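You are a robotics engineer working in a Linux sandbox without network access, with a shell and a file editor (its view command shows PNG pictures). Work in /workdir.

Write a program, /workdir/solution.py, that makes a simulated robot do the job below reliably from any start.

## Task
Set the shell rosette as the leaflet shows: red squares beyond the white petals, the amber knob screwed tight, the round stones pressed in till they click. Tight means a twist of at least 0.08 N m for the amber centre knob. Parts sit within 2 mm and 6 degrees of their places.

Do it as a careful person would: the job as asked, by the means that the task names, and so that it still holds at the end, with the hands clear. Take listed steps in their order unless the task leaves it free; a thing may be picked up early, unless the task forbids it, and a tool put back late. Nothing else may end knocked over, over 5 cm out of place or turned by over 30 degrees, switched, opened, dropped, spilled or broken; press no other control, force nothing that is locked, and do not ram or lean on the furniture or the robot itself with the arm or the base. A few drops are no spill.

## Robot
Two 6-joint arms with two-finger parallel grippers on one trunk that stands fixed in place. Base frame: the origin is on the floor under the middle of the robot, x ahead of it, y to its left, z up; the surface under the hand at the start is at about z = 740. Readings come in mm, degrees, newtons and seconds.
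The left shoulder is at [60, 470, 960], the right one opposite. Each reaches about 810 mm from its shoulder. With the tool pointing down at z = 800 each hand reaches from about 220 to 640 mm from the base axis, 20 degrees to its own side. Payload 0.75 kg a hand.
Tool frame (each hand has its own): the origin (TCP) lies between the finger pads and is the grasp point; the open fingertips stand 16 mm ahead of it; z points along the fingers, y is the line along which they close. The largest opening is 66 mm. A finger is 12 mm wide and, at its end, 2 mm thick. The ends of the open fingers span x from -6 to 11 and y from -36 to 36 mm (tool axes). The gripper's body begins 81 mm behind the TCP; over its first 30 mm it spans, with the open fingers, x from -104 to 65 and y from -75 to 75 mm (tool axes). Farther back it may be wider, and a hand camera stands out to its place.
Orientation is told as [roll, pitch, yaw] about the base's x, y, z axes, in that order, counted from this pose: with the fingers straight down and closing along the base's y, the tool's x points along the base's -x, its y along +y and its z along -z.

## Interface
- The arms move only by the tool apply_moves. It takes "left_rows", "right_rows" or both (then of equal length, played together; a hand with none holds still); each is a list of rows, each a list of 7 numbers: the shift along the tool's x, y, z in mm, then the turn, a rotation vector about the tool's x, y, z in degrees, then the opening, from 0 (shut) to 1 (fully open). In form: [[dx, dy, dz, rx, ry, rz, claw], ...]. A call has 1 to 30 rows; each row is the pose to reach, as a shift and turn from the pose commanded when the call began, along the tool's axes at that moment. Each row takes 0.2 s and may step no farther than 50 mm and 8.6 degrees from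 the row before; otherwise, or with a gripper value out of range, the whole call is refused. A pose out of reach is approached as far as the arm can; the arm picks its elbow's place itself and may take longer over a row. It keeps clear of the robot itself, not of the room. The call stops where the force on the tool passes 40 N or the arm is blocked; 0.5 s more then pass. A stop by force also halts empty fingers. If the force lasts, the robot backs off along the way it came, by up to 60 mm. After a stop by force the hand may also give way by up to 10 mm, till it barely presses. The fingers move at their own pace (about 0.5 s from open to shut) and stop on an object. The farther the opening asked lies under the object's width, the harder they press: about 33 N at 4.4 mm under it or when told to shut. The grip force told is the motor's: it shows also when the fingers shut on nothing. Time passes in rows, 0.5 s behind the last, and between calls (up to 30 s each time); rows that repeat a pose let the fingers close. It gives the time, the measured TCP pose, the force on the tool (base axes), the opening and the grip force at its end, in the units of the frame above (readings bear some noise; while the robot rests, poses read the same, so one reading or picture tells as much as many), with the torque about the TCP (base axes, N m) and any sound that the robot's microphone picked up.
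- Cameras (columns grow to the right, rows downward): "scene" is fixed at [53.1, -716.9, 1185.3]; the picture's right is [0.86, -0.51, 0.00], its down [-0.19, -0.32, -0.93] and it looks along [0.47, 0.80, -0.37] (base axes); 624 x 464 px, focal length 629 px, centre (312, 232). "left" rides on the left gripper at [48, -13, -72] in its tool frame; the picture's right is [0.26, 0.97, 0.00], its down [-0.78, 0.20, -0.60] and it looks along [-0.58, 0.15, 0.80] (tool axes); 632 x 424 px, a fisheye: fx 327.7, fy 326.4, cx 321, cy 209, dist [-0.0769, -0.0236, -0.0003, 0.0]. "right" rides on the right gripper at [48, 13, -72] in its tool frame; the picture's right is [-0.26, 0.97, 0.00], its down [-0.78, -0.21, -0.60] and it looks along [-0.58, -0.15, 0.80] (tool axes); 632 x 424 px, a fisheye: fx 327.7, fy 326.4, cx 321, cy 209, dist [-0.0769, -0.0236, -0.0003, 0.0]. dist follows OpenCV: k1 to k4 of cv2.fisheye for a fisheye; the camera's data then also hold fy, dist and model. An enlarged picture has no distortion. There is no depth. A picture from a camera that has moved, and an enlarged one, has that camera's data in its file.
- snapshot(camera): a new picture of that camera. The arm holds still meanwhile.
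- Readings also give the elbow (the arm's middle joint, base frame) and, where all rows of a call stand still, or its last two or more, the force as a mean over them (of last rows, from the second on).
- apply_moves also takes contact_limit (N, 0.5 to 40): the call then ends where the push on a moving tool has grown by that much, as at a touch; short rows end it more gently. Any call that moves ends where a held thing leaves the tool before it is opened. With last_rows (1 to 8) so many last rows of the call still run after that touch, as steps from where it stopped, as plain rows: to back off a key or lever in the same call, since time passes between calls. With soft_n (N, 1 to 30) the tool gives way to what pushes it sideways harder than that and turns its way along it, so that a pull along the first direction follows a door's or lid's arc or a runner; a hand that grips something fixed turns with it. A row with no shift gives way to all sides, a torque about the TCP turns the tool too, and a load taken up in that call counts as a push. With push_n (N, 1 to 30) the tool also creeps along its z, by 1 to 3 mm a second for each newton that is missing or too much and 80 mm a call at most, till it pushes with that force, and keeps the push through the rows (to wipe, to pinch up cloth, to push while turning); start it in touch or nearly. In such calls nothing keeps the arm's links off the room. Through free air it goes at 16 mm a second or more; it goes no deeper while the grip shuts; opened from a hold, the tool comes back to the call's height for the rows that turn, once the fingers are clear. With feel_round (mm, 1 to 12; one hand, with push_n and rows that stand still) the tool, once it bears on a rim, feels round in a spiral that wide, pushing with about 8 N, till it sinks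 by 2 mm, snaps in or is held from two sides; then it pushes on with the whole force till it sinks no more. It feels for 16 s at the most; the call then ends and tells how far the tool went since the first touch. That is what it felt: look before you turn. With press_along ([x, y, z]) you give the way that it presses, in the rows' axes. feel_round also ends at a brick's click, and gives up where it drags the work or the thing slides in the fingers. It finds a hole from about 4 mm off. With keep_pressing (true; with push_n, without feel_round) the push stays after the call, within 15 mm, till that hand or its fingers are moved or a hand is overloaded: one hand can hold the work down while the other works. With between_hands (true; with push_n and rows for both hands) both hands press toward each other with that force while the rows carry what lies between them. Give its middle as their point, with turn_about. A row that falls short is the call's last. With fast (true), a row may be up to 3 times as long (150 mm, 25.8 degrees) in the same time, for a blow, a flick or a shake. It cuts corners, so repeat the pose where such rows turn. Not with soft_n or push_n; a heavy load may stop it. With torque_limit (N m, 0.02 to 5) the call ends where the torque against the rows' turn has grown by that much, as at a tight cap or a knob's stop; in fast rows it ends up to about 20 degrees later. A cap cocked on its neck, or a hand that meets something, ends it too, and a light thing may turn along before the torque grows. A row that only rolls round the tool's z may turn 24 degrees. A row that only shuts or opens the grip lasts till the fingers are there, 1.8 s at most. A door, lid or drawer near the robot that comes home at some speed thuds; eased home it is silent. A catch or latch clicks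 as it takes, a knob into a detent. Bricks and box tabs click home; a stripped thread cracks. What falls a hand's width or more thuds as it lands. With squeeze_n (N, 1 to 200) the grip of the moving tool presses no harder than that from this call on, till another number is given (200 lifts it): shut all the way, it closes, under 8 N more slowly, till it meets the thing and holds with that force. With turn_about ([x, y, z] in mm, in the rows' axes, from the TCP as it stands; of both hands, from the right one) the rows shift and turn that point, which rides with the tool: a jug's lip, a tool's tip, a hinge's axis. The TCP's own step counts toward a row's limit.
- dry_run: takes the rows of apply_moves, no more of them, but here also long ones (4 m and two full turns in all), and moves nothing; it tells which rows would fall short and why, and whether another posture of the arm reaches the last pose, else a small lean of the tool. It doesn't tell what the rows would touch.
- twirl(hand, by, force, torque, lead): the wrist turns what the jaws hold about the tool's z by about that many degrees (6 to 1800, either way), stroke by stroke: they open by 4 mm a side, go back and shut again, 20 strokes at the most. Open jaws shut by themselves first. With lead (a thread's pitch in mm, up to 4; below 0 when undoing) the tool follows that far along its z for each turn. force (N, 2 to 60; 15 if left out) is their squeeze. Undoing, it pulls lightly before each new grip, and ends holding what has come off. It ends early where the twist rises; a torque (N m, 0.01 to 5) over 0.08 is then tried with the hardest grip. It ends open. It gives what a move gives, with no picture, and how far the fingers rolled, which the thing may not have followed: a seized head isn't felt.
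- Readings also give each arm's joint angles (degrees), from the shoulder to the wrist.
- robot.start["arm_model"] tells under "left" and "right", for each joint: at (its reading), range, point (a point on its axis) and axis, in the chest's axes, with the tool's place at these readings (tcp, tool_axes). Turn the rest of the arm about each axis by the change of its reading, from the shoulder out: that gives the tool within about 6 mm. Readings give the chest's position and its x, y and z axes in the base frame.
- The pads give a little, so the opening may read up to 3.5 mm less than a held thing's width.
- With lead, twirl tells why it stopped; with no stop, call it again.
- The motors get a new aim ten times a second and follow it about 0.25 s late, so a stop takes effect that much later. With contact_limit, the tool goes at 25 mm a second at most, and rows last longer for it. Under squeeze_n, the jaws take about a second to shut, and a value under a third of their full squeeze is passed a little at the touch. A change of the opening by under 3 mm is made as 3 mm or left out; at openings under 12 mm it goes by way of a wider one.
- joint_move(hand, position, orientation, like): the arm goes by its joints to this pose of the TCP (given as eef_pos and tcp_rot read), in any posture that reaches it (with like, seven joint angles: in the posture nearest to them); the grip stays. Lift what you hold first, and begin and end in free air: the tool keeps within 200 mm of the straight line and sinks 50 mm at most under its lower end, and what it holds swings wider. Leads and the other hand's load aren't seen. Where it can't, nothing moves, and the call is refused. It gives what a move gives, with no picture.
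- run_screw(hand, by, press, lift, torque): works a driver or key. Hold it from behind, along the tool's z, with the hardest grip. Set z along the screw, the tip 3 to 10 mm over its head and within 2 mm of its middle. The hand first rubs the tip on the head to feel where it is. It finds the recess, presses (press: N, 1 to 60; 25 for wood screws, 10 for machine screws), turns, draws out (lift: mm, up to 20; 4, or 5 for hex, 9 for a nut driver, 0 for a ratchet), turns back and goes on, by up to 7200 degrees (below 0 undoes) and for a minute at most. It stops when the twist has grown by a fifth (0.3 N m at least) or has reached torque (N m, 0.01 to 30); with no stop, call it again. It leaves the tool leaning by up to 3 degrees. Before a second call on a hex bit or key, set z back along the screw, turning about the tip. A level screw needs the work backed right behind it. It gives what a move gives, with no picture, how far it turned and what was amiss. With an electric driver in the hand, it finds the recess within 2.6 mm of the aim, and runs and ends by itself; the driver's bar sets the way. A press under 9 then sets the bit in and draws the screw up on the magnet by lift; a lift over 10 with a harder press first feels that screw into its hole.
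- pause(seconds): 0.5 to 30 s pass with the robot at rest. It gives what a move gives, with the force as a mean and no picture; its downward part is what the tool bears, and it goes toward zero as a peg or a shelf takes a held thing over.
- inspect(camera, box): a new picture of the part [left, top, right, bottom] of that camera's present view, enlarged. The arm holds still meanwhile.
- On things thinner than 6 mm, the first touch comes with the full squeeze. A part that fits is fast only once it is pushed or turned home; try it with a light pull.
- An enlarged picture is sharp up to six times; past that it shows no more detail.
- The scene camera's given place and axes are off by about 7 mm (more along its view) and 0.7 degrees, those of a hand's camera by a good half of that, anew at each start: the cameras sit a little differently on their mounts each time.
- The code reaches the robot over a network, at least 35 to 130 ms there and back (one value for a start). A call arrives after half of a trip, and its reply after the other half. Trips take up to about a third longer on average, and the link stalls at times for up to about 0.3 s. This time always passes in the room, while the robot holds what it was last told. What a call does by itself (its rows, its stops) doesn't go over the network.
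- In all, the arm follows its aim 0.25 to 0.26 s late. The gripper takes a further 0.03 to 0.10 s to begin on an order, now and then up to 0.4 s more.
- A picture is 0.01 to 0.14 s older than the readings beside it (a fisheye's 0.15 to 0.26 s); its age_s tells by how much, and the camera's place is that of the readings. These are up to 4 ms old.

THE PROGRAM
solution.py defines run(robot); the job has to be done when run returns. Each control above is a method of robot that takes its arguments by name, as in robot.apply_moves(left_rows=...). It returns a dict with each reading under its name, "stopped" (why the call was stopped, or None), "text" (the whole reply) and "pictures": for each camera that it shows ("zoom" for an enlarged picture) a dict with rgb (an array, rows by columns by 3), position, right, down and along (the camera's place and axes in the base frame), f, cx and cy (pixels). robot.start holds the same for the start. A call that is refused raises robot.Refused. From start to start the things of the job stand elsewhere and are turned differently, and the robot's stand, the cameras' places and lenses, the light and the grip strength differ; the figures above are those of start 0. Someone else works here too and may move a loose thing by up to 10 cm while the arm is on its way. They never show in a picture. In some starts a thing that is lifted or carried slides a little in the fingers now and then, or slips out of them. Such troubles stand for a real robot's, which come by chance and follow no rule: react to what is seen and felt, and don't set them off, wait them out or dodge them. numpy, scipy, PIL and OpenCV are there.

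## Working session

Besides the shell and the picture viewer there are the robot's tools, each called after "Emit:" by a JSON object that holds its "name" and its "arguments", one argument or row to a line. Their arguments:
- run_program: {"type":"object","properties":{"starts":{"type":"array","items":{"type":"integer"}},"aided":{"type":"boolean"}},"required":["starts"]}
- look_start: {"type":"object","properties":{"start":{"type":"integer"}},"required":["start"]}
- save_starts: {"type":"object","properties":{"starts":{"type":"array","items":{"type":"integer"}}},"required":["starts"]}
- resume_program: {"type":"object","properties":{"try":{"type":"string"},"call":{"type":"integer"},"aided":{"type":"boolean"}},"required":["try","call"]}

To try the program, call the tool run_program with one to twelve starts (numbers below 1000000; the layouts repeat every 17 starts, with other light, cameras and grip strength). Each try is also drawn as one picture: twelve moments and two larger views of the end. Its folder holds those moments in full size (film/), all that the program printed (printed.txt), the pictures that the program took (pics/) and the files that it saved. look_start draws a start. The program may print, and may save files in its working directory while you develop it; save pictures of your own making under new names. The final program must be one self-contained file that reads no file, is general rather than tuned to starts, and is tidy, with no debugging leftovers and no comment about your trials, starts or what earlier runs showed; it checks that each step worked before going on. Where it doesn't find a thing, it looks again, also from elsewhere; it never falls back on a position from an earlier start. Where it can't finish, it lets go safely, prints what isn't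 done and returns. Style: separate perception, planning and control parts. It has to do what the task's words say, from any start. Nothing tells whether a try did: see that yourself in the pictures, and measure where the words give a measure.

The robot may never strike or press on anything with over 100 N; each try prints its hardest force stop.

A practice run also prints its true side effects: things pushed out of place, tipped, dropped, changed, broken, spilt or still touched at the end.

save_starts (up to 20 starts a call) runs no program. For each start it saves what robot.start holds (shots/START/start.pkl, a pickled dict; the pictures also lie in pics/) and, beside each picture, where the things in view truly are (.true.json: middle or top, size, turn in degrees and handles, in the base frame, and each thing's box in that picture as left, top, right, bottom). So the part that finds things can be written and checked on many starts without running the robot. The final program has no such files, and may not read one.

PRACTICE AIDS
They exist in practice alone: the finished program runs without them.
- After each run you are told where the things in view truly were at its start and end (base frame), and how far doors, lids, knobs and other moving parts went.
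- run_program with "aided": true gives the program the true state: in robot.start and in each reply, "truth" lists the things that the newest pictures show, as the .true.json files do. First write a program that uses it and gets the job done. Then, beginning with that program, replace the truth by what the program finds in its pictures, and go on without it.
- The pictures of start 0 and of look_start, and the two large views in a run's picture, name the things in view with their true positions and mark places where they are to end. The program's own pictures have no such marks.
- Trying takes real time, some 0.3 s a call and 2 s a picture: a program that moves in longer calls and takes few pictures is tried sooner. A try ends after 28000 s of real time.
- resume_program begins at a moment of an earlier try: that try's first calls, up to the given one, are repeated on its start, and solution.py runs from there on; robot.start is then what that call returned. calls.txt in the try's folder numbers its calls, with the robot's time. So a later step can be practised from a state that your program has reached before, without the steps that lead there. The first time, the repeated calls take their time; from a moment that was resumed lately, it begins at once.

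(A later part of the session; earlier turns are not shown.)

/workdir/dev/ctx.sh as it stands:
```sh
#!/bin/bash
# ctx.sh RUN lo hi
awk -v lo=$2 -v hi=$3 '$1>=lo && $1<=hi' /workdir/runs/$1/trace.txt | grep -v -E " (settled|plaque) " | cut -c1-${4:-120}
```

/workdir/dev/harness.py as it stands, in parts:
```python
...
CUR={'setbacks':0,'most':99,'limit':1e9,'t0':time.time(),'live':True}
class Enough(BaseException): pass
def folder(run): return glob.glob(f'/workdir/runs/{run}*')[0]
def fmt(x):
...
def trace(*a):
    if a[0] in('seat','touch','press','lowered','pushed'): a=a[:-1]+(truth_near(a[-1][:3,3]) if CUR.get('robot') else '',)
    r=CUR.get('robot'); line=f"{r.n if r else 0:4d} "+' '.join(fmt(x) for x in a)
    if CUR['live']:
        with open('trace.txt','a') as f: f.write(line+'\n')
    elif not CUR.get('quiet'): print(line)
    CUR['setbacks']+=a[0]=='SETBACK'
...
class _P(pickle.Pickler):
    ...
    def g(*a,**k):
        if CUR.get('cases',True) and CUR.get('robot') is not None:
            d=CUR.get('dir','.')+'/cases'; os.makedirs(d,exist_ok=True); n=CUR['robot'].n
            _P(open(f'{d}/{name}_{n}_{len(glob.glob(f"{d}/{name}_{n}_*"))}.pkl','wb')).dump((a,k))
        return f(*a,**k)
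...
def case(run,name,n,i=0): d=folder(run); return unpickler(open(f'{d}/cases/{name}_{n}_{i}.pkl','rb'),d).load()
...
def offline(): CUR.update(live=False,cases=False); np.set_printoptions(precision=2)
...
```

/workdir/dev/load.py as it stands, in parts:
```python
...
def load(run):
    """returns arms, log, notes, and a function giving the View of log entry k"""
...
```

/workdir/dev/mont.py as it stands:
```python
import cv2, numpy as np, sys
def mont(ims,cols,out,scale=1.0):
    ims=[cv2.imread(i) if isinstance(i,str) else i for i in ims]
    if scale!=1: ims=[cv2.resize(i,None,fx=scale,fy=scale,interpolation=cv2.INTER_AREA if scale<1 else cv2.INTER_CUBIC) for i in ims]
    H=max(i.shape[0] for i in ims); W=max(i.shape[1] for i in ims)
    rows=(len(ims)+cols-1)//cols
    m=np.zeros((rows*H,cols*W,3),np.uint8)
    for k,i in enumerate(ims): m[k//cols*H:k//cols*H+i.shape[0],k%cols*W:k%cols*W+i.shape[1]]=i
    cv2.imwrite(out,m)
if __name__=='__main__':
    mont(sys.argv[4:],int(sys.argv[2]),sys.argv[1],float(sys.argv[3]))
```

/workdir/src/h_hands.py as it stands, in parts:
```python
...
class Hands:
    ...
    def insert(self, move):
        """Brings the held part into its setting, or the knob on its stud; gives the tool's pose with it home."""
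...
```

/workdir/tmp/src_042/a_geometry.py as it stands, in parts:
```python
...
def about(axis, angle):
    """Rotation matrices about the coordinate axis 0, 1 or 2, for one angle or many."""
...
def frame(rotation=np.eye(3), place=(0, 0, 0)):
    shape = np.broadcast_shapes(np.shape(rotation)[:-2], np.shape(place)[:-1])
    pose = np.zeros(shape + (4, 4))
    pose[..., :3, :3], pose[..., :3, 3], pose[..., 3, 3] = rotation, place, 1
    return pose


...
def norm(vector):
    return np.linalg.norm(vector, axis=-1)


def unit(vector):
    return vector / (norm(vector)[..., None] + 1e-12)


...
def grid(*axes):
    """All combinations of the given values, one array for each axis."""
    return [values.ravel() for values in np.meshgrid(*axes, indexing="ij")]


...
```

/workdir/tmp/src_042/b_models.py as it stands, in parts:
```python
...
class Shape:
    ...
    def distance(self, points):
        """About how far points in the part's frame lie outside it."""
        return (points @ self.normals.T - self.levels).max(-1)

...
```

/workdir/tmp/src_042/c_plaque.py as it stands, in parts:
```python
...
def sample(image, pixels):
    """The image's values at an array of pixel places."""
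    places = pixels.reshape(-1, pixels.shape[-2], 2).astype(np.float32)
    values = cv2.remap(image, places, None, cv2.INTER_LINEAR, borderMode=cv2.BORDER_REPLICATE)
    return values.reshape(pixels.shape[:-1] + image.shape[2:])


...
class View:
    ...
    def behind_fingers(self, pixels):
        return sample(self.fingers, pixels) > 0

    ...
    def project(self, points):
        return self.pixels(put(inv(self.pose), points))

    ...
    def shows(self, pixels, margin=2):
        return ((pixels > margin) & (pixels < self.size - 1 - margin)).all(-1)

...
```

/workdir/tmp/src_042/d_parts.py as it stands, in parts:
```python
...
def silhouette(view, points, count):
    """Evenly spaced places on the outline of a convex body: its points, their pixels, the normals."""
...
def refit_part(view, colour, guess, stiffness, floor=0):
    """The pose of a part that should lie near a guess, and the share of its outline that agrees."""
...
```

```bash
cd /workdir; n=$(grep '!! .*pop' runs/045_start115/trace.txt | awk '{print $1}'); bash dev/ctx.sh 045_start115 $((n-14)) $((n+22)) 130; echo; bash dev/ctx.sh 045_start108 803 825 130; echo; bash dev/ctx.sh 042_start98 750 772 130
```

```text
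 559 pick refit [-0.1 -0.2 0.4 -0.0 -0.0 0.2] 0.91
 562 shut 19.40 20.90 [-0.0 -1.3 0.4]
 565 in hand [-0.5 -0.1 -0.1 -0.0 0.7 0.0] 0.85
 565 as held [-40.0 49.9 63.7 -1.1 55.9 5.4] [0.0] -0.01 0.42
 569 lowered [-0.5 -0.0 2.5] 7.80 TRUE z 780 tilt 6
 570 held press 8 [-0.7 0.4 0.8] 10.50
 571 !! snap 
 571 held press 13 [-1.3 0.6 -0.4] 15.70
 572 !! pop 
 574 ==== press left 5.00
 576 seat teal [0.2 -0.1 1.3 0.2 0.2 0.2] 0.83 TRUE z 779 tilt 0
 580 touch [0.2 -0.6 1.0] 6.90 TRUE z 779 tilt 0
 581 !! snap 
 581 press 10 [-0.3 -0.1 -0.0] 13.50 TRUE z 777 tilt 1
 583 ==== teal [312.1 206.3 757.7] 0 2
 585 measure teal 1 0.92 0.30 [310.8 206.4 749.7] [0.0 0.0 1.0] 0.01
 585 plan left True tilt 9.99 10.00
 587 pick refit [-0.3 -0.8 0.4 -0.0 -0.0 -0.2] 0.90
 590 shut 19.60 20.90 [0.6 -0.9 0.8]
 594 in hand [-0.3 0.2 0.1 0.0 0.2 -0.0] 0.91
 594 as held [-52.0 60.7 42.0 -1.8 67.3 8.2] [0.5] -0.34 1.88

 803 in hand [-0.0 0.0 0.1 0.0 0.2 -0.0] 0.93
 803 as held [49.8 60.7 42.1 -0.6 67.6 6.4] [0.5] 0.44 -0.62
 805 lowered [-0.1 1.0 3.1] 6.20 TRUE z 781 tilt 0
 806 pushed [-0.1 -0.7 0.2] 11.30 TRUE z 778 tilt 1
 809 ==== press right 10.00
 811 seat red [0.4 0.1 0.6 -0.1 -0.5 -0.8] 0.71 TRUE z 779 tilt 13
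 816 touch [1.2 1.0 -0.2] 4.10 TRUE z 777 tilt 0
 817 press 5 [0.4 0.2 -0.4] 8.80 TRUE z 777 tilt 0
 819 ==== blue [471.4 -77.9 757.7] 0 3
 821 measure blue 1 0.88 0.31 [468.5 -78.2 750.7] [-0.0 0.0 1.0] 0.01
 821 plan right True tilt 0.01 0.00
 823 pick refit [-0.1 0.4 -0.4 -0.0 -0.0 -0.4] 0.94

 754 lowered [-0.1 0.4 -0.6] 6.30 TRUE z 777 tilt 1
 757 ==== press right 10.00
 759 seat red [0.6 -0.6 0.4 0.4 0.5 0.4] 0.68 TRUE z 779 tilt 10
 763 touch [1.1 0.4 1.9] 4.40 TRUE z 779 tilt 9
 764 press 5 [-0.1 -0.2 0.6] 10.10 TRUE z 777 tilt 1
 766 ==== blue [535.8 -119.7 757.7] 0 3
 768 measure blue 1 0.94 0.26 [535.3 -117.5 749.4] [-0.0 0.0 1.0] 0.01
 768 plan right True tilt 9.99 10.00
 770 pick refit [-0.3 0.3 0.2 0.0 0.0 -0.0] 0.92
```

```bash
cd /workdir; cat > dev/t41.py <<'E'
"""final truth of each try: worst tilt, height, radius and turn errors"""
from harness import *
for d in sorted(sum((glob.glob(f'/workdir/runs/{r}_*') for r in sys.argv[1:]),[])):
    if not os.path.exists(d+'/log.pkl'): continue
    L=pickle.load(open(d+'/log.pkl','rb'))[0]
    T=[L[n][2]['truth'] for n in sorted(L) if L[n][2].get('truth') and len(L[n][2]['truth'])>=15][-1]
    P=next(t for t in T if 'plaque' in t['name']); out=[]
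    for t in T:
        if t is P: continue
        v=np.array(t['centre'])-P['centre']; r=np.hypot(*v[:2]); a=np.degrees(np.arctan2(v[1],v[0])); k=t['name'].split()[1]
        dr=r-{'shell':42.6,'square':81.7,'round':75.8}[k]
        da={'shell':(t['yaw']-a+180)%360-180,'square':(t['yaw']-a)%90-45,'round':0}[k]
        if t['tilt']>2 or t['centre'][2]!=777 or abs(dr)>1.7 or abs(da)>3.5: out.append(f"{t['name'].split()[0]} z{t['centre'][2]:.0f} tilt{t['tilt']} dr{dr:.1f} da{da:.1f}")
    if out: print(d.split('/')[-1],out[:4])
E
python3 dev/t41.py 039 040 041 042 045
```

```text
039_start64 ['white z777 tilt180 dr-0.4 da-0.4']
039_start67 ['red z747 tilt0 dr159.8 da21.4', 'blue z757 tilt0 dr116.3 da16.7', 'red z757 tilt0 dr65.0 da38.6', 'blue z757 tilt0 dr58.7 da-0.6']
040_start82 ['teal z778 tilt0 dr0.9 da0.0']
040_start84 ['red z747 tilt0 dr337.8 da28.9', 'blue z757 tilt0 dr192.1 da8.2', 'red z757 tilt0 dr240.3 da24.9', 'pink z747 tilt180 dr281.0 da-90.3']
041_start93 ['white z757 tilt0 dr293.8 da-168.3', 'red z757 tilt0 dr155.5 da11.8', 'pink z757 tilt0 dr183.0 da-119.1', 'blue z757 tilt0 dr129.4 da0.4']
042_start97 ['red z757 tilt0 dr99.9 da-12.6', 'blue z757 tilt0 dr68.0 da-19.4', 'red z757 tilt0 dr111.7 da33.1', 'blue z757 tilt0 dr135.0 da39.4']
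045_start107 ['teal z778 tilt0 dr0.9 da0.0']
```

```bash
cd /workdir; python3 - <<'E'
import sys
sys.path.insert(0,'dev')
from harness import *
L=pickle.load(open(folder('039_start64')+'/log.pkl','rb'))[0]
prev=None
for n in sorted(L):
    t=L[n][2].get('truth')
    if not t: continue
    w=[(x['centre'],x['tilt']) for x in t if 'white' in x['name'] and x['tilt']>20]
    if w and (prev is None or np.linalg.norm(np.array(w[0][0])-prev[0])>15 or abs(w[0][1]-prev[1])>20): print(n,w); prev=w[0]
E
grep -E "==== white|measure white|SETBACK|seat white|topple" runs/039_start64/trace.txt | cut -c1-120; tail -3 runs/039_start64/printed.txt; cat src/b_models.py | sed -n 1,110p
```

```text
281 [([529.0, 281.0, 757.0], 180)]
295 [([529.0, 281.0, 782.0], 180)]
296 [([456.0, 146.0, 804.0], 179)]
297 [([404.0, 93.0, 800.0], 179)]
299 [([405.0, 93.0, 784.0], 179)]
665 [([369.0, 40.0, 777.0], 180)]
666 [([355.0, 26.0, 777.0], 180)]
874 [([444.0, 55.0, 777.0], 180)]
875 [([458.0, 62.0, 777.0], 180)]
 272 ==== white [475.1 282.0 757.7] 0 3
 274 measure white 1 0.98 0.60 [471.6 282.4 749.1] [0.0 -0.0 1.0] 0.00
 281 SETBACK the arm was stopped on its way or lost its load
 286 ==== white [536.7 282.3 757.7] 0 3
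 288 measure white 1 0.89 0.13 [535.4 280.0 750.6] [0.0 -0.0 1.0] 0.01
 308 seat white [0.8 -0.6 1.8 0.5 -0.0 -1.1] 0.79 TRUE z 777 tilt 180
 316 ==== white [445.1 354.3 757.7] 0 2
 318 measure white 1 0.87 0.22 [441.6 351.2 743.8] [-0.3 -0.0 1.0] 17.81
 320 measure white 2 0.87 0.58 [442.4 350.5 744.4] [-0.3 -0.0 1.0] 17.82
 343 seat white [-0.3 0.2 0.1 -0.3 0.2 0.6] 0.94 TRUE z 777 tilt 0
 350 ==== white [623.3 317.4 757.7] 0 1
 352 measure white 1 0.88 0.18 [620.0 318.2 743.4] [-0.3 -0.1 0.9] 18.47
 355 measure white 2 0.86 0.34 [620.1 317.5 743.3] [-0.3 -0.1 0.9] 18.33
 377 seat white [0.5 -0.2 0.5 1.2 0.9 -3.7] 0.70 TRUE z 777 tilt 0
 744 SETBACK the red square doesn't go home
 890 seat white [-0.3 0.1 0.0 0.0 0.2 0.3] 0.89 TRUE z 777 tilt 0
 890 seat white [0.8 -0.4 0.6 0.7 0.7 -2.9] 0.63 TRUE z 777 tilt 0
 890 seat white [1.0 0.6 0.6 -0.6 0.9 2.1] 0.65 TRUE z 777 tilt 180
Setback: the red square doesn't go home.
The rosette is set.
real 1185
from a_geometry import *
# ======================================================================================
# The kit: shapes of the plaque and of the parts
# ======================================================================================

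TABLE_Z, MAT_Z, RIM_Z = 740.0, 750.0, 775.0
RIM_HEIGHT, STUD_HEIGHT, PLAQUE_RADIUS, KNOB_WIDTH = 5.0, 9.0, 105.0, 27.84
LEAFLET_HALF, LEAFLET_HEIGHT, LEAFLET_SLOPE = 210.0, 280.0, 70.0
ROUND_ORBIT, SQUARE_ORBIT = 76.0, 82.0
PETAL_RIM = [18.229, 43.967, 4.489, -1.246, -0.202, 0.361, -0.084, -0.075, 0.095, -0.012,
             -0.034, 0.027, -0.007, -0.015]


def supported(support, phi):
    """Points and normals of a convex outline in given directions, from its support function's series."""
    order = np.arange(len(support))
    normals = np.c_[np.cos(phi), np.sin(phi), 0 * phi]
    reach = np.cos(np.outer(phi, order)) @ support
    slide = -(np.sin(np.outer(phi, order)) * order) @ support
    return normals * reach[:, None] + np.cross(EZ, normals) * slide[:, None], normals


def outline(support, count):
    """The same at evenly spaced places."""
    phi = np.linspace(0, 2 * np.pi, 361)
    length = np.r_[0, np.cumsum(norm(np.diff(supported(support, phi)[0], axis=0)))]
    return supported(support, np.interp(np.linspace(0, length[-1], count, endpoint=False), length, phi))


def rim_edges():
    """Points and normals on the outer top edges of the 18 settings, in the plaque's frame."""
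    normals = np.repeat(about(2, 45 + 90 * np.arange(4))[..., 0], 6, 0)
    along = np.tile(np.linspace(-7.5, 7.5, 6), 4)[:, None] * np.cross(EZ, normals)
    shapes = [(30, *outline([12.96, ROUND_ORBIT], 28)), (0, *outline(PETAL_RIM, 40)),
              (0, SQUARE_ORBIT * EX + 11.49 * normals + along, normals)]
    turned = [[values @ about(2, first + 60 * k).T for values in shape]
              for first, *shape in shapes for k in range(6)]
    return [np.vstack(values) for values in zip(*turned)]


RIM, RIM_NORMALS = rim_edges()


def lofted(ring, layers, middle=0.0):
    """Corners of a body made of copies of one ring; a layer is a height, an inset and a scale."""
    points, normals = ring
    return np.vstack([(points - inset * normals - middle * EX) * scale + [middle, 0, height]
                      for height, inset, scale in layers])


def domed(bevel, wall, top, fullness, cap=1.0):
    """Layers of a bevelled wall with a dome on it."""
    dome = np.radians([8, 22, 38, 54, 70, 85])
    return [(0, bevel, 1), (bevel, 0, 1), (wall, 0, 1),
            *zip(wall + (top - wall) * np.sin(dome), 0 * dome, cap * np.cos(dome) ** fullness)]


def square_ring(half, corner):
    normals = about(2, np.add.outer(90 * np.arange(4), [0, 30, 60, 90]).ravel())[..., 0]
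    centres = np.repeat(about(2, 45 + 90 * np.arange(4))[..., 0], 4, 0) * (half - corner) * 2 ** 0.5
    return centres + corner * normals, normals


def petal_ring():
    phi = np.r_[np.arange(0, 91, 11.25), np.arange(96.5, 123, 6.5), 132, 146, 162]
    return supported(np.r_[PETAL_RIM[0] - 2.4, 0, PETAL_RIM[2:]], np.radians(np.r_[phi, 180, -phi[:0:-1]]))


class Shape:
    """A kind of part: a convex body standing on the origin, its symmetry and the ways it can rest."""

    def __init__(self, name, corners, folds, waist, flanks):
        self.name, self.corners, self.folds, self.waist = name, corners, folds, waist
        self.height = corners[:, 2].max()
        self.middle = np.array([0, 0, 0.45 * self.height])
        self.radius = norm(corners - self.middle).max()
        turn, slope = grid(np.arange(0, 360, 15), [-30, 0, 30, 60])
        self.normals = np.vstack([(about(2, turn) @ about(1, -slope))[..., 0], EZ, -EZ])
        self.levels = (self.normals @ corners.T).max(1)
        self.twins = frame(about(2, np.arange(folds) * 360 / folds))
        self.rests = np.array([self.resting(axes) for axes in
                               [np.eye(3), about(1, 180), *about(1, 90) @ about(2, -np.array(flanks))]])

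    def resting(self, axes):
        """The pose with these axes that touches the level of the origin, with its middle above it."""
        return frame(axes, np.r_[-(axes @ self.middle)[:2], -(self.corners @ axes[2]).min()])

    def distance(self, points):
        """About how far points in the part's frame lie outside it."""
        return (points @ self.normals.T - self.levels).max(-1)

    def lean(self, pose):
        """By how much a pose leans against the nearest way of resting."""
        ups = self.rests[:, 2, :3] @ self.twins[:, :3, :3]
        return angle_between(ups, pose[2, :3]).min()

    def upheld(self, pose):
        """The pose of a round part turned about its own axis till its y is level; others unchanged."""
        return pose @ frame(about(2, heading(pose[2, :3]))) if self.folds > 4 else pose

    def apart(self, pose, other):
        """How far the part's surface lies apart in two poses."""
        return self.distance(put(inv(pose) @ other, self.corners)).max()


STONE = domed(1.2, 10.7, 15, 0.7)
PETAL = Shape("petal", lofted(petal_ring(), STONE, -1), 1, 6.5, [-93, 93, -108.5, 108.5])
ROUND = Shape("round stone", lofted(outline([10.47], 32), STONE), 24, 6.5, [0])
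SQUARE = Shape("square", lofted(square_ring(8.95, 2), STONE), 4, 6.5, [0])
KNOB = Shape("knob", lofted(outline([KNOB_WIDTH / 2], 32), domed(1.8, 19.3, 29.2, 1, 0.915)), 24, 11, [0])
```

```bash
cd /workdir; bash dev/ctx.sh 039_start64 286 310 130 | cut -c1-110; ls runs/039_start64/v | sort -n | awk -F. '$1>=286 && $1<=345' | tr '\n' ' '; cat dev/pic.py
```

```text
 286 stock white [536.7 282.3 757.7]
 286 ==== white [536.7 282.3 757.7] 0 3
 288 measure white 1 0.89 0.13 [535.4 280.0 750.6] [0.0 -0.0 1.0] 0.01
 288 plan left True tilt 0.01 0.00
 291 pick refit [-0.5 -0.2 0.4 -0.0 0.0 0.3] 0.96
 294 shut 20.60 22.70 [0.0 -0.2 0.3]
 298 in hand [3.2 -0.1 -0.3 -0.0 0.5 0.2] 0.86
 298 as held [-46.9 44.2 74.4 -0.0 60.9 10.8] [0.0] 0.08 0.45
 302 lowered [0.5 -0.6 3.3] 8.00 TRUE z 778 tilt 178
 303 pushed [0.3 -0.3 3.1] 12.00 TRUE z 778 tilt 178
 306 ==== press left 0.00
 308 seat white [0.8 -0.6 1.8 0.5 -0.0 -1.1] 0.79 TRUE z 777 tilt 180
286.png 288.png 291.png 298.png 308.png 318.png 320.png 323.png 329.png 343.png import sys,glob; sys.path.insert(0,'/workdir/dev')
from mont import mont
# usage: pic.py run n1,n2,.. cols scale
d=glob.glob(f'/workdir/runs/{sys.argv[1]}*')[0]
mont([f'{d}/v/{n}.png' for n in sys.argv[2].split(',')],int(sys.argv[3]),'/workdir/tmp/a.png',float(sys.argv[4]))
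```

```bash
cd /workdir; python3 dev/pic.py 039_start64 288,291,298,308,274,343 3 0.7
```

```text
(no output)
```

View /workdir/tmp/a.png

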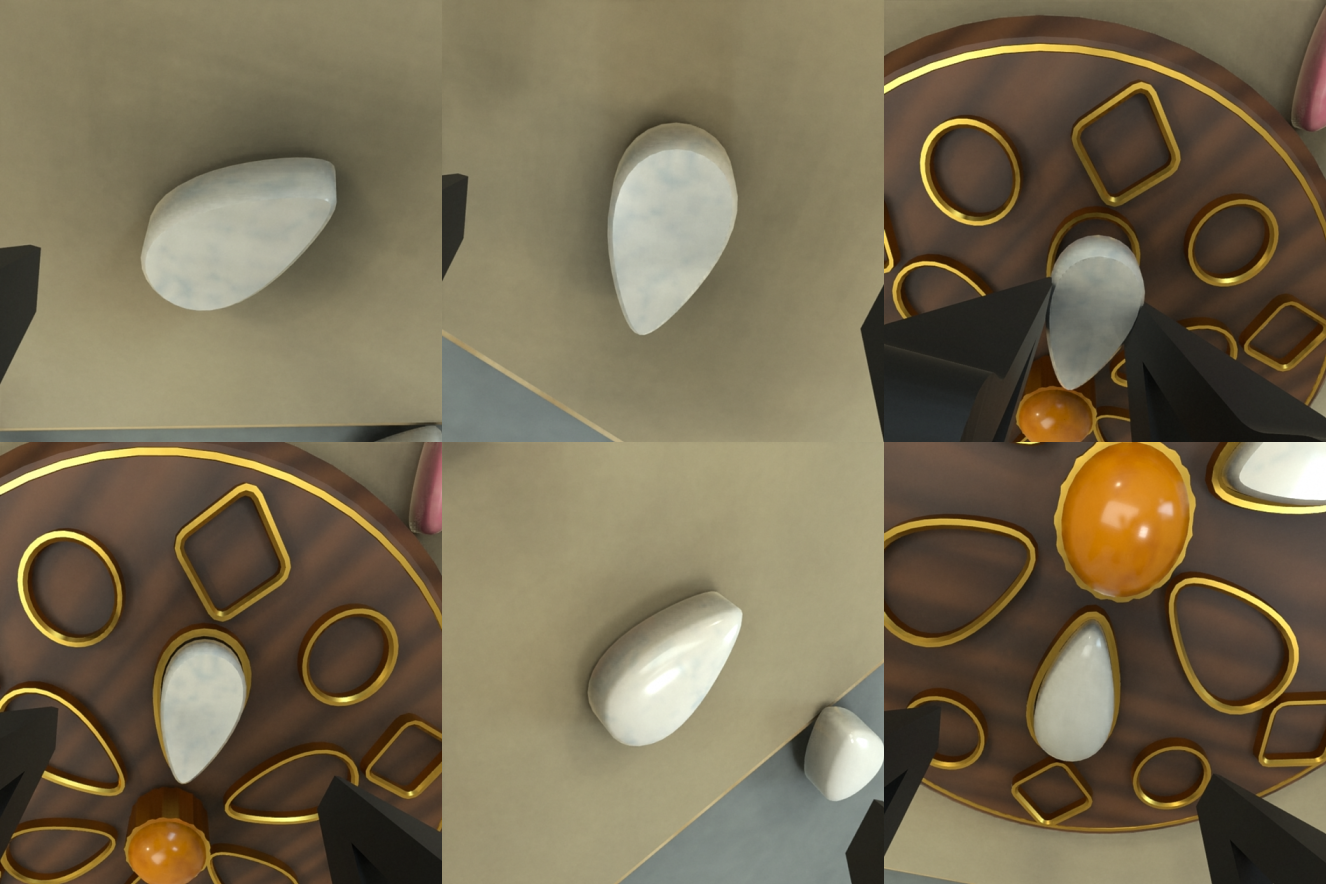

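```bash
cd /workdir; cat > dev/t42.py <<'E'
"""all measure lines against the truth: was the attitude right?"""
from harness import *
import re
rows=[]
for d in sorted(glob.glob('/workdir/runs/0[234]*_start*')):
    if not os.path.exists(d+'/log.pkl') or not os.path.exists(d+'/trace.txt'): continue
    try: L=pickle.load(open(d+'/log.pkl','rb'))[0]
    except Exception: continue
    for l in open(d+'/trace.txt'):
        m=re.match(r'\s*(\d+) measure (\w+) (\d) (\S+) (\S+) \[(.*?)\] \[(.*?)\] (\S+)',l)
        if not m or int(m[1]) not in L: continue
        n=int(m[1]); p=np.array(m[6].split(),float); up=np.array(m[7].split(),float)
        T=[t for t in L[n][2].get('truth') or [] if m[2] in t['name'] and np.linalg.norm(np.array(t['centre'])[:2]-p[:2])<16]
        if not T: continue
        rows.append((d.split('/')[-1],n,m[2],int(m[3]),float(m[4]),float(m[5]),round(np.degrees(np.arccos(np.clip(up[2]/np.linalg.norm(up),-1,1)))),T[0]['tilt'],float(m[8])))
pickle.dump(rows,open('/workdir/tmp/meas.pkl','wb'))
print(len(rows))
for r in rows:
    if r[7]>135 or abs(r[6]-r[7])>30: print(*r)
for c in ('white','pink','teal','red','blue'):
    for k in (1,2):
        v=[r[5] for r in rows if r[2]==c and r[3]==k and r[7]<30 and r[6]<30]
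        print(c,k,len(v),np.percentile(v,[0,1,5,10,25,50]).round(2))
E
python3 dev/t42.py
```

```text
2603
023_start5 277 white 1 0.86 0.02 180 0 0.04
023_start5 436 white 1 0.9 0.1 180 0 0.03
023_start5 566 white 1 0.77 0.29 180 0 0.02
024_start1 441 white 1 0.53 0.06 60 0 40.56
024_start1 565 teal 1 0.9 0.38 180 180 0.01
024_start5 425 pink 1 0.89 0.09 180 0 0.04
024_start5 458 pink 1 0.54 0.08 59 0 41.25
024_start5 469 pink 1 0.5 0.1 72 0 71.74
024_start5 508 pink 1 0.87 0.02 180 0 0.04
024_start5 540 pink 1 0.62 0.01 101 5 26.03
024_start5 544 pink 2 0.32 0.02 53 5 39.28
025_start0 267 white 1 0.82 0.2 180 0 0.01
025_start0 322 white 1 0.87 0.05 180 0 0.04
025_start12 112 pink 1 0.77 0.07 180 0 0.02
025_start8 266 white 1 0.87 0.05 180 0 0.04
025_start8 304 white 1 0.86 0.42 180 180 0.01
025_start8 418 white 1 0.9 0.68 180 180 0.01
025_start8 456 white 1 0.73 0.28 180 180 0.05
025_start8 474 white 1 0.87 0.12 180 0 0.0
025_start8 491 white 1 0.74 0.18 180 180 0.03
026_start0 282 white 1 0.86 0.28 180 0 0.01
026_start0 427 white 1 0.85 0.11 180 0 0.01
026_start0 574 pink 1 0.82 0.15 180 0 0.01
026_start0 591 pink 1 0.65 0.14 16 90 15.5
026_start0 612 pink 1 0.66 0.08 78 0 33.33
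026_start0 666 pink 1 0.95 0.27 180 0 0.02
026_start0 682 pink 1 0.64 0.14 22 90 18.44
026_start0 742 pink 1 0.78 0.02 180 0 0.01
026_start12 111 pink 1 0.86 0.04 180 0 0.01
026_start12 466 white 1 0.88 0.1 180 0 0.01
026_start14 415 pink 1 0.88 0.01 180 0 0.03
026_start8 275 white 1 0.93 0.18 180 0 0.03
026_start8 361 white 1 0.84 0.39 180 180 0.03
026_start8 492 pink 1 0.92 0.21 180 0 0.02
026_start8 559 pink 1 0.64 0.12 25 90 24.9
026_start8 579 pink 1 0.8 0.07 180 0 0.01
026_start8 616 pink 1 0.85 0.52 180 180 0.02
026_start8 631 pink 1 0.67 0.23 180 180 0.04
026_start8 645 pink 1 0.67 0.16 25 90 23.75
026_start8 669 pink 2 0.93 0.05 180 0 0.01
026_start9 318 white 1 0.89 0.11 180 0 0.01
026_start9 355 white 1 0.68 0.31 180 180 0.02
026_start9 415 pink 1 0.92 0.22 180 0 0.03
026_start9 491 pink 2 0.42 0.07 35 90 34.62
026_start9 515 pink 1 0.57 0.01 29 90 31.43
026_start9 728 teal 1 0.81 0.6 90 34 0.01
026_start9 768 teal 1 0.63 0.23 73 34 14.51
028_start1 748 teal 1 0.9 0.33 180 180 0.01
028_start11 436 pink 1 0.95 0.08 180 0 0.02
028_start13 325 white 1 0.79 0.12 163 18 17.02
028_start13 780 red 1 0.66 0.04 79 0 41.28
028_start16 412 white 1 0.66 0.06 78 0 22.84
028_start16 429 white 1 0.87 0.11 180 0 0.02
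028_start16 436 white 1 0.81 0.13 180 0 0.02
028_start16 453 white 1 0.92 0.07 180 0 0.02
028_start16 592 pink 1 0.96 0.21 180 0 0.03
028_start16 607 pink 1 0.9 0.27 180 0 0.03
028_start16 621 pink 1 0.91 0.29 180 0 0.02
028_start16 639 pink 1 0.66 0.05 79 0 30.31
028_start16 671 pink 1 0.94 0.01 180 0 0.02
028_start16 699 pink 1 0.6 0.07 29 90 31.15
028_start16 719 pink 1 0.76 0.08 180 0 0.02
028_start5 310 white 1 0.94 0.0 180 0 0.02
028_start7 281 white 1 0.94 0.01 180 0 0.03
029_start18 535 teal 1 0.9 0.37 180 180 0.0
029_start25 318 white 1 0.85 0.22 180 180 0.01
029_start26 352 white 1 0.86 0.43 180 180 0.01
029_start26 585 teal 1 0.66 0.29 79 34 10.09
029_start30 299 white 1 0.5 0.03 67 18 68.9
036_start37 317 white 1 0.86 0.06 149 30 29.69
036_start41 304 white 1 0.95 0.01 180 0 0.02
036_start41 448 pink 1 0.85 0.51 180 180 0.02
036_start41 463 pink 1 0.67 0.31 180 180 0.03
036_start41 507 pink 1 0.66 0.01 25 90 27.23
036_start41 538 pink 1 0.91 0.16 180 0 0.01
036_start41 599 pink 1 0.91 0.15 180 0 0.01
036_start43 92 pink 1 0.94 0.0 180 0 0.02
036_start43 339 white 1 0.8 0.35 180 180 0.02
036_start43 599 teal 1 0.68 0.23 79 34 10.99
036_start43 601 teal 2 0.31 0.0 0 34 0.01
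036_start43 1204 blue 1 0.89 0.02 0 180 0.0
036_start43 1206 blue 2 0.88 0.02 180 180 0.01
036_start43 1210 blue 3 0.88 0.07 180 180 0.01
036_start43 1348 white 1 0.81 0.26 0 175 0.01
036_start43 1370 white 1 0.9 0.4 0 175 0.01
036_start43 1394 white 1 0.82 0.19 0 175 0.0
036_start43 1408 white 1 0.82 0.22 0 170 0.0
036_start43 1425 white 1 0.88 0.4 180 180 0.01
036_start43 1440 white 1 0.94 0.56 180 180 0.0
036_start47 300 white 1 0.73 0.09 162 18 18.87
036_start50 345 white 1 0.66 0.1 79 0 12.82
036_start50 375 white 1 0.91 0.14 180 0 0.01
036_start50 390 white 1 0.93 0.24 180 0 0.0
036_start50 447 white 1 0.95 0.31 180 0 0.01
036_start50 482 white 1 0.9 0.19 180 0 0.01
036_start50 497 white 1 0.92 0.25 180 0 0.02
036_start50 515 white 1 0.65 0.03 46 90 48.45
036_start50 551 white 1 0.96 0.17 180 0 0.01
036_start50 571 white 1 0.69 0.18 40 90 38.46
036_start51 884 red 2 0.26 0.02 90 4 0.02
036_start51 905 red 2 0.38 0.02 180 4 0.01
036_start51 910 red 2 0.41 0.06 84 4 7.22
036_start51 948 red 2 0.42 0.02 180 4 0.01
036_start51 1027 red 1 0.52 0.03 90 4 0.01
036_start51 1036 red 2 0.46 0.0 180 4 0.02
036_start51 1066 red 2 0.37 0.04 37 4 38.97
036_start51 1068 red 2 0.31 0.02 90 4 0.04
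036_start51 1071 red 2 0.33 0.0 79 4 45.18
036_start52 491 teal 1 0.9 0.36 180 180 0.01
036_start53 433 pink 1 0.49 0.14 90 0 42.18
036_start54 312 white 1 0.37 0.01 90 29 0.01
038_start43 330 white 1 0.96 0.32 180 180 0.0
038_start43 580 teal 1 0.7 0.19 79 34 13.22
038_start57 235 white 1 0.83 0.32 180 0 0.01
038_start57 558 teal 1 0.83 0.24 180 180 0.01
038_start59 315 white 1 0.79 0.23 180 180 0.01
038_start60 94 pink 1 0.56 0.07 125 0 34.49
038_start60 335 white 1 0.96 0.11 180 180 0.01
038_start60 338 white 2 0.95 0.15 180 180 0.02
039_start64 288 white 1 0.89 0.13 0 180 0.01
039_start69 529 teal 1 0.85 0.15 180 180 0.01
039_start73 479 teal 1 0.73 0.32 79 35 13.44
040_start75 680 red 1 0.62 0.01 174 0 7.48
040_start76 322 white 1 0.89 0.31 180 180 0.01
040_start77 352 white 1 0.96 0.3 180 180 0.0
040_start77 615 teal 1 0.71 0.14 84 34 7.95
040_start77 618 teal 2 0.36 0.06 0 34 0.01
040_start82 296 white 1 0.65 0.01 108 0 18.05
040_start83 363 white 1 0.51 0.08 38 0 39.54
040_start84 491 pink 1 0.91 0.01 180 180 0.01
040_start84 494 pink 2 0.84 0.01 0 180 0.04
040_start84 496 pink 3 0.95 0.03 180 180 0.03
040_start84 498 pink 1 0.87 0.07 180 180 0.01
040_start84 501 pink 2 0.9 0.0 180 180 0.02
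040_start84 503 pink 3 0.92 0.03 180 180 0.05
040_start84 533 pink 1 0.93 0.04 180 180 0.02
040_start84 536 pink 2 0.84 0.08 0 180 0.05
040_start84 539 pink 3 0.81 0.02 0 180 0.08
040_start84 544 pink 1 0.92 0.03 180 180 0.01
040_start84 546 pink 2 0.94 0.09 180 180 0.03
040_start84 548 pink 3 0.93 0.02 180 180 0.03
040_start84 552 pink 1 0.94 0.05 180 180 0.02
040_start84 555 pink 2 0.83 0.07 0 180 0.05
040_start84 558 pink 3 0.82 0.03 0 180 0.07
040_start84 562 pink 1 0.97 0.19 180 180 0.03
040_start84 567 pink 1 0.94 0.03 180 180 0.02
040_start84 570 pink 2 0.84 0.06 0 180 0.04
040_start84 572 pink 3 0.79 0.02 0 180 0.08
040_start84 576 pink 1 0.9 0.07 0 180 0.01
040_start84 579 pink 2 0.77 0.01 0 180 0.02
040_start84 581 pink 3 0.92 0.01 180 180 0.04
040_start84 586 pink 1 0.89 0.03 0 180 0.03
040_start84 588 pink 2 0.93 0.09 0 180 0.01
040_start84 590 pink 3 0.95 0.09 0 180 0.0
040_start84 594 pink 1 0.89 0.06 0 180 0.03
040_start84 596 pink 2 0.94 0.11 0 180 0.01
040_start84 599 pink 3 0.82 0.05 0 180 0.03
040_start84 604 pink 1 0.9 0.1 0 180 0.02
040_start84 606 pink 2 0.94 0.12 0 180 0.01
040_start84 608 pink 3 0.95 0.12 0 180 0.02
040_start84 614 pink 1 0.89 0.09 0 180 0.02
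040_start84 616 pink 2 0.95 0.14 0 180 0.02
040_start84 620 pink 1 0.9 0.15 0 180 0.02
040_start84 626 pink 1 0.9 0.07 0 180 0.02
040_start84 630 pink 2 0.94 0.14 0 180 0.02
040_start84 634 pink 1 0.89 0.11 180 180 0.01
040_start84 636 pink 2 0.9 0.09 180 180 0.02
040_start84 638 pink 3 0.89 0.06 180 180 0.04
041_start86 487 teal 1 0.91 0.29 180 180 0.0
041_start90 297 white 1 0.5 0.13 54 0 37.25
041_start91 250 white 1 0.85 0.33 180 0 0.01
041_start91 273 white 1 0.53 0.08 79 0 43.85
041_start92 687 red 1 0.66 0.1 79 0 44.53
041_start92 760 red 1 0.82 0.05 90 0 0.0
041_start94 328 white 1 0.93 0.3 180 180 0.01
042_start100 364 white 1 0.6 0.1 138 0 41.23
042_start103 623 teal 1 0.89 0.28 180 180 0.0
042_start93 359 white 1 0.75 0.02 72 0 74.41
042_start93 420 white 1 0.86 0.26 180 180 0.01
042_start97 538 white 1 0.42 0.07 61 0 63.2
042_start97 738 white 1 0.71 0.13 180 0 0.02
045_start109 717 red 1 0.65 0.01 172 0 8.02
045_start110 330 white 1 0.88 0.27 180 180 0.03
045_start110 428 white 1 0.94 0.28 180 180 0.01
045_start110 443 white 1 0.93 0.26 180 180 0.0
045_start111 332 white 1 0.96 0.21 180 180 0.0
045_start115 284 white 1 0.65 0.12 79 0 19.93
white 1 426 [0.  0.  0.1 0.1 0.2 0.3]
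white 2 82 [0.  0.  0.1 0.1 0.1 0.2]
pink 1 437 [0.  0.  0.1 0.1 0.2 0.2]
pink 2 62 [0.  0.  0.1 0.1 0.1 0.2]
teal 1 371 [0.1 0.2 0.2 0.3 0.3 0.3]
teal 2 2 [0.2 0.2 0.2 0.3 0.3 0.3]
red 1 328 [0.  0.  0.1 0.1 0.2 0.3]
red 2 24 [0.  0.  0.  0.1 0.1 0.2]
blue 1 437 [0.1 0.1 0.2 0.2 0.2 0.3]
blue 2 5 [0.1 0.1 0.2 0.2 0.2 0.3]
```

```bash
cd /workdir; cat > dev/t43.py <<'E'
"""labelled single views of stones sole up / dome up, with both hypotheses fitted"""
from harness import *
import multiprocessing as mp, random
offline(); CUR['quiet']=True; g=M
def flipped(shape,pose): return pose@g['frame'](g['about'](0,180),[0,0,shape.height])
def jobs():
    out=[]
    for d in sorted(glob.glob('/workdir/runs/0[234]*_start*')):
        run=d.split('/')[-1]
        if not os.path.exists(d+'/log.pkl') or not os.path.isdir(d+'/cases') or not os.path.isdir(d+'/v') or int(run[:3])<28: continue
        try: L=pickle.load(open(d+'/log.pkl','rb'))[0]
        except Exception: continue
        import re
        for l in open(d+'/trace.txt'):
            m=re.match(r'\s*(\d+) (measure (\w+) \d \S+ \S+ \[(.*?)\]|pick refit|in hand|seat (\w+))',l)
            if not m or int(m[1]) not in L: continue
            n=int(m[1]); kind=m[2].split()[0]; T=L[n][2].get('truth') or []
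            inv=[t for t in T if t['tilt']>165]
            if inv or random.random()<0.11: out.append((run,n,kind,[(t['name'].split()[0],t['centre'],t['tilt']) for t in T],bool(inv)))
    return out
def work(j):
    run,n,kind,T,anyinv=j
    try:
        if kind=='measure':
            (views,colour,place,levels,floor),_=case(run+'/',"locate_part",n); view=views[0]
            t=[t for t in T if t[0]==colour and np.linalg.norm(np.array(t[1])[:2]-place[:2])<25]
            if len(t)!=1 or colour=='amber' or 20<t[0][2]<165: return
            pose,share,_=g['locate_part']([view],colour,place,levels,floor)
        else:
            a,k=case(run+'/',"refit_part",n); view,colour,guess,stiff=a[:4]; floor=a[4] if len(a)>4 else 0
            if colour=='amber': return
            place=g['put'](guess,g['SHAPES'][colour].middle)
            t=[t for t in T if t[0]==colour and np.linalg.norm(np.array(t[1])-place)<14]
            if len(t)!=1 or 20<t[0][2]<165: return
            pose,share=g['refit_part'](*a)
        if share<0.35 or abs(pose[2,2])<0.85: return
        return dict(run=run,n=n,kind=kind,colour=colour,inverted=t[0][2]>165,pose=pose,share=share,floor=floor)
    except Exception as e: return
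if __name__=='__main__':
    random.seed(1); J=jobs(); print(len(J))
    with mp.Pool(2) as p: R=[r for r in p.map(work,J,4) if r]
    pickle.dump(R,open('/workdir/tmp/flip.pkl','wb'))
    import collections; print(collections.Counter((r['kind'],r['colour'],r['inverted']) for r in R))
E
sed -i "s#def folder(run): return glob.glob(f'/workdir/runs/{run}\*')\[0\]#def folder(run): return f'/workdir/runs/{run}'.rstrip('/') if os.path.isdir(f'/workdir/runs/{run}') else glob.glob(f'/workdir/runs/{run}*')[0]#" dev/harness.py; grep -n "def folder" dev/harness.py; time OMP_NUM_THREADS=1 timeout 570 python3 dev/t43.py
```

```text
9:def folder(run): return f'/workdir/runs/{run}'.rstrip('/') if os.path.isdir(f'/workdir/runs/{run}') else glob.glob(f'/workdir/runs/{run}*')[0]
2088
Counter({('measure', 'pink', False): 110, ('measure', 'white', False): 98, ('in', 'pink', False): 94, ('seat', 'white', False): 93, ('seat', 'pink', False): 93, ('pick', 'pink', False): 83, ('seat', 'blue', False): 81, ('in', 'white', False): 79, ('pick', 'white', False): 77, ('seat', 'red', False): 76, ('measure', 'blue', False): 58, ('in', 'blue', False): 57, ('pick', 'teal', False): 55, ('pick', 'blue', False): 49, ('measure', 'teal', False): 47, ('in', 'teal', False): 47, ('in', 'red', False): 47, ('pick', 'red', False): 47, ('seat', 'teal', False): 44, ('measure', 'pink', True): 41, ('measure', 'red', False): 36, ('measure', 'white', True): 22, ('pick', 'white', True): 21, ('measure', 'teal', True): 7, ('pick', 'teal', True): 7, ('measure', 'blue', True): 3, ('in', 'white', True): 3, ('pick', 'pink', True): 2, ('in', 'pink', True): 1, ('pick', 'blue', True): 1, ('seat', 'white', True): 1})
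real	1m19.790s
user	2m23.091s
sys	0m1.537s
```

```bash
cd /workdir; cat > dev/t44.py <<'E'
from harness import *
import multiprocessing as mp
offline(); CUR['quiet']=True; globals().update({k:v for k,v in M.items() if k[0]!='_' and k not in('run',)})
def flipped(shape,pose): return pose@frame(about(0,180),[0,0,shape.height])
def getview(r):
    a,_=case(r['run'],'locate_part' if r['kind']=='measure' else 'refit_part',r['n']); return a[0][0] if r['kind']=='measure' else a[0]
def work(r):
    view=getview(r); shape=SHAPES[r['colour']]; p=r['pose']; out={}
    for name,q in (('up',p if p[2,2]>0 else flipped(shape,p)),('inv',p if p[2,2]<0 else flipped(shape,p))):
        out[name]=refit_part(view,r['colour'],q,np.diag([0.005,0.005,0.05,4,4,0.005]),r['floor'])
    r.update(out); return r
if __name__=='__main__':
    R=pickle.load(open('/workdir/tmp/flip.pkl','rb'))
    with mp.Pool(2) as p: R=p.map(work,R,8)
    pickle.dump(R,open('/workdir/tmp/flip2.pkl','wb'))
E
time OMP_NUM_THREADS=1 python3 dev/t44.py
cat > dev/t45.py <<'E'
from t44 import *
def crispness(view,shape,pose):
    sight = view.pose[:3, 3] - pose[:3, 3]
    places, pixels, normals = silhouette(view, put(pose, shape.corners[shape.corners[:, 2] == 0]), 240)
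    lines = pixels[:, None] + normals[:, None] * np.linspace(-1.2, 1.2, 49)[:, None] * view.focal / norm(sight)
    colours = ndimage.uniform_filter1d(np.log(sample(view.rgb, lines) + 30), 10, axis=0, mode="wrap")
    fine, coarse = (ndimage.gaussian_filter1d(colours, width, axis=1, order=1) for width in (1.5, 4.5))
    facing = (unit(places - pose[:3, 3]) - pose[:3, 2]) @ unit(sight)
    crisp = norm(fine - coarse)[facing > min(0.7, np.median(facing)), 16:33].max(1)
    return np.percentile(crisp, 30)
def flat(view,shape,pose):
    sole=shape.corners[shape.corners[:,2]==0]
    x,y=grid(np.arange(-20,20,0.5),np.arange(-12,12,0.5)); P=np.c_[x,y,0*x]
    P=P[shape.distance(P+[0,0,6])<-2.6]
    px=view.project(put(pose,P)); ok=view.shows(px)&~view.behind_fingers(px)
    if ok.mean()<0.5: return [np.nan]*3
    c=np.log(sample(cv2.GaussianBlur(view.rgb,(0,0),1.5),px[ok])+10); l=c[:,1]
    A=np.c_[P[ok,:2],np.ones(ok.sum())]; res=l-A@np.linalg.lstsq(A,l)[0]
    return np.ptp(np.percentile(l,[3,97])), res.std(), np.percentile(res,99.5)
def feat(r):
    v=getview(r); s=SHAPES[r['colour']]; q=r['inv'][0]
    return [r['inv'][1]-r['up'][1],crispness(v,s,q)*100,*flat(v,s,q)]
if __name__=='__main__':
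    R=pickle.load(open('/workdir/tmp/flip2.pkl','rb'))
    with mp.Pool(2) as p: F=np.array(p.map(feat,R,8))
    pickle.dump(F,open('/workdir/tmp/flipF.pkl','wb'))
    np.set_printoptions(precision=3,linewidth=200)
    for c in ('white','pink','teal','red','blue'):
      for inv in (True,False):
        for kinds in (('measure','pick'),('in','seat')):
            s=np.array([r['colour']==c and r['inverted']==inv and r['kind'] in kinds for r in R])
            if s.any(): print(c,'INV' if inv else 'up ',kinds[0][:4],s.sum(),'|'.join(' '.join(f'{x:.3f}'.replace('0.','.') for x in np.nanpercentile(F[s,k],[0,5,50,95,100])) for k in range(5)))
E
OMP_NUM_THREADS=1 python3 dev/t45.py
```

```text
white INV meas 43 -.169 -.072 .085 .199 .223|.105 .126 1.786 4.556 4.698|.025 .030 .090 .291 .352|.003 .005 .013 .048 .054|.008 .011 .030 .107 .118
white INV in 4 -.017 -.016 .001 .032 .035|.528 .598 1.059 1.178 1.188|.116 .159 .497 .592 .592|.027 .033 .083 .126 .131|.074 .089 .194 .278 .290
white up  meas 175 -.261 -.168 -.010 .008 .041|.082 .095 .154 .258 .322|.082 .123 .229 .378 .949|.014 .022 .038 .060 .210|.028 .070 .148 .295 .648
white up  in 172 -.176 -.099 -.033 .040 .123|.057 .116 .175 .296 .396|.153 .182 .356 .820 .944|.019 .025 .054 .187 .238|.039 .061 .222 .492 .622
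pink INV meas 43 -.011 -.010 .073 .256 .311|.281 .397 .656 1.536 7.250|.049 .049 .073 .163 .526|.010 .011 .015 .031 .116|.021 .022 .032 .088 .307
pink INV in 1 .022 .022 .022 .022 .022|1.915 1.915 1.915 1.915 1.915|.812 .812 .812 .812 .812|.177 .177 .177 .177 .177|.584 .584 .584 .584 .584
pink up  meas 193 -.183 -.159 -.009 .011 .019|.088 .122 .208 .338 .392|.096 .172 .370 .584 .728|.028 .038 .075 .125 .166|.094 .174 .339 .611 .712
pink up  in 187 -.391 -.103 -.019 .030 .104|.036 .087 .241 .557 .733|.233 .317 .635 .916 1.247|.045 .052 .121 .211 .241|.113 .129 .350 .730 .857
teal INV meas 14 -.030 .004 .070 .133 .144|2.064 2.101 3.249 4.925 5.336|.035 .040 .090 .124 .124|.006 .006 .011 .020 .023|.012 .014 .026 .041 .044
teal up  meas 102 -.227 -.178 -.061 .005 .040|.238 .279 .498 .780 .901|.123 .252 .344 .544 .748|.033 .045 .076 .109 .141|.092 .163 .346 .567 .610
teal up  in 91 -.128 -.094 -.033 .029 .081|.110 .152 .384 .737 .963|.223 .265 .555 .960 1.022|.026 .033 .113 .205 .237|.088 .158 .344 .561 .806
red up  meas 83 -.218 -.212 -.070 -.017 .013|.312 .353 .653 1.191 1.573|.356 .512 .836 1.347 1.792|.095 .114 .196 .343 .395|.226 .426 .686 .933 1.099
red up  in 123 -.203 -.135 -.048 .064 .138|.074 .197 .482 .850 1.062|.391 .655 1.006 1.562 1.963|.088 .137 .232 .407 .467|.249 .372 .682 1.261 1.439
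blue INV meas 4 .014 .014 .019 .036 .039|.952 1.126 2.205 3.018 3.146|.161 .163 .173 .189 .191|.045 .045 .047 .052 .053|.137 .138 .145 .155 .156
blue up  meas 107 -.229 -.200 -.073 -.016 .001|.203 .255 .489 .794 .927|.220 .258 .496 .775 1.309|.060 .064 .110 .190 .249|.148 .207 .379 .661 .770
blue up  in 138 -.454 -.105 -.014 .076 .104|.059 .086 .408 .794 2.821|.269 .321 .604 1.293 1.420|.053 .062 .135 .270 .297|.119 .149 .400 .907 1.165
real	0m34.106s
user	1m5.917s
sys	0m0.837s
```

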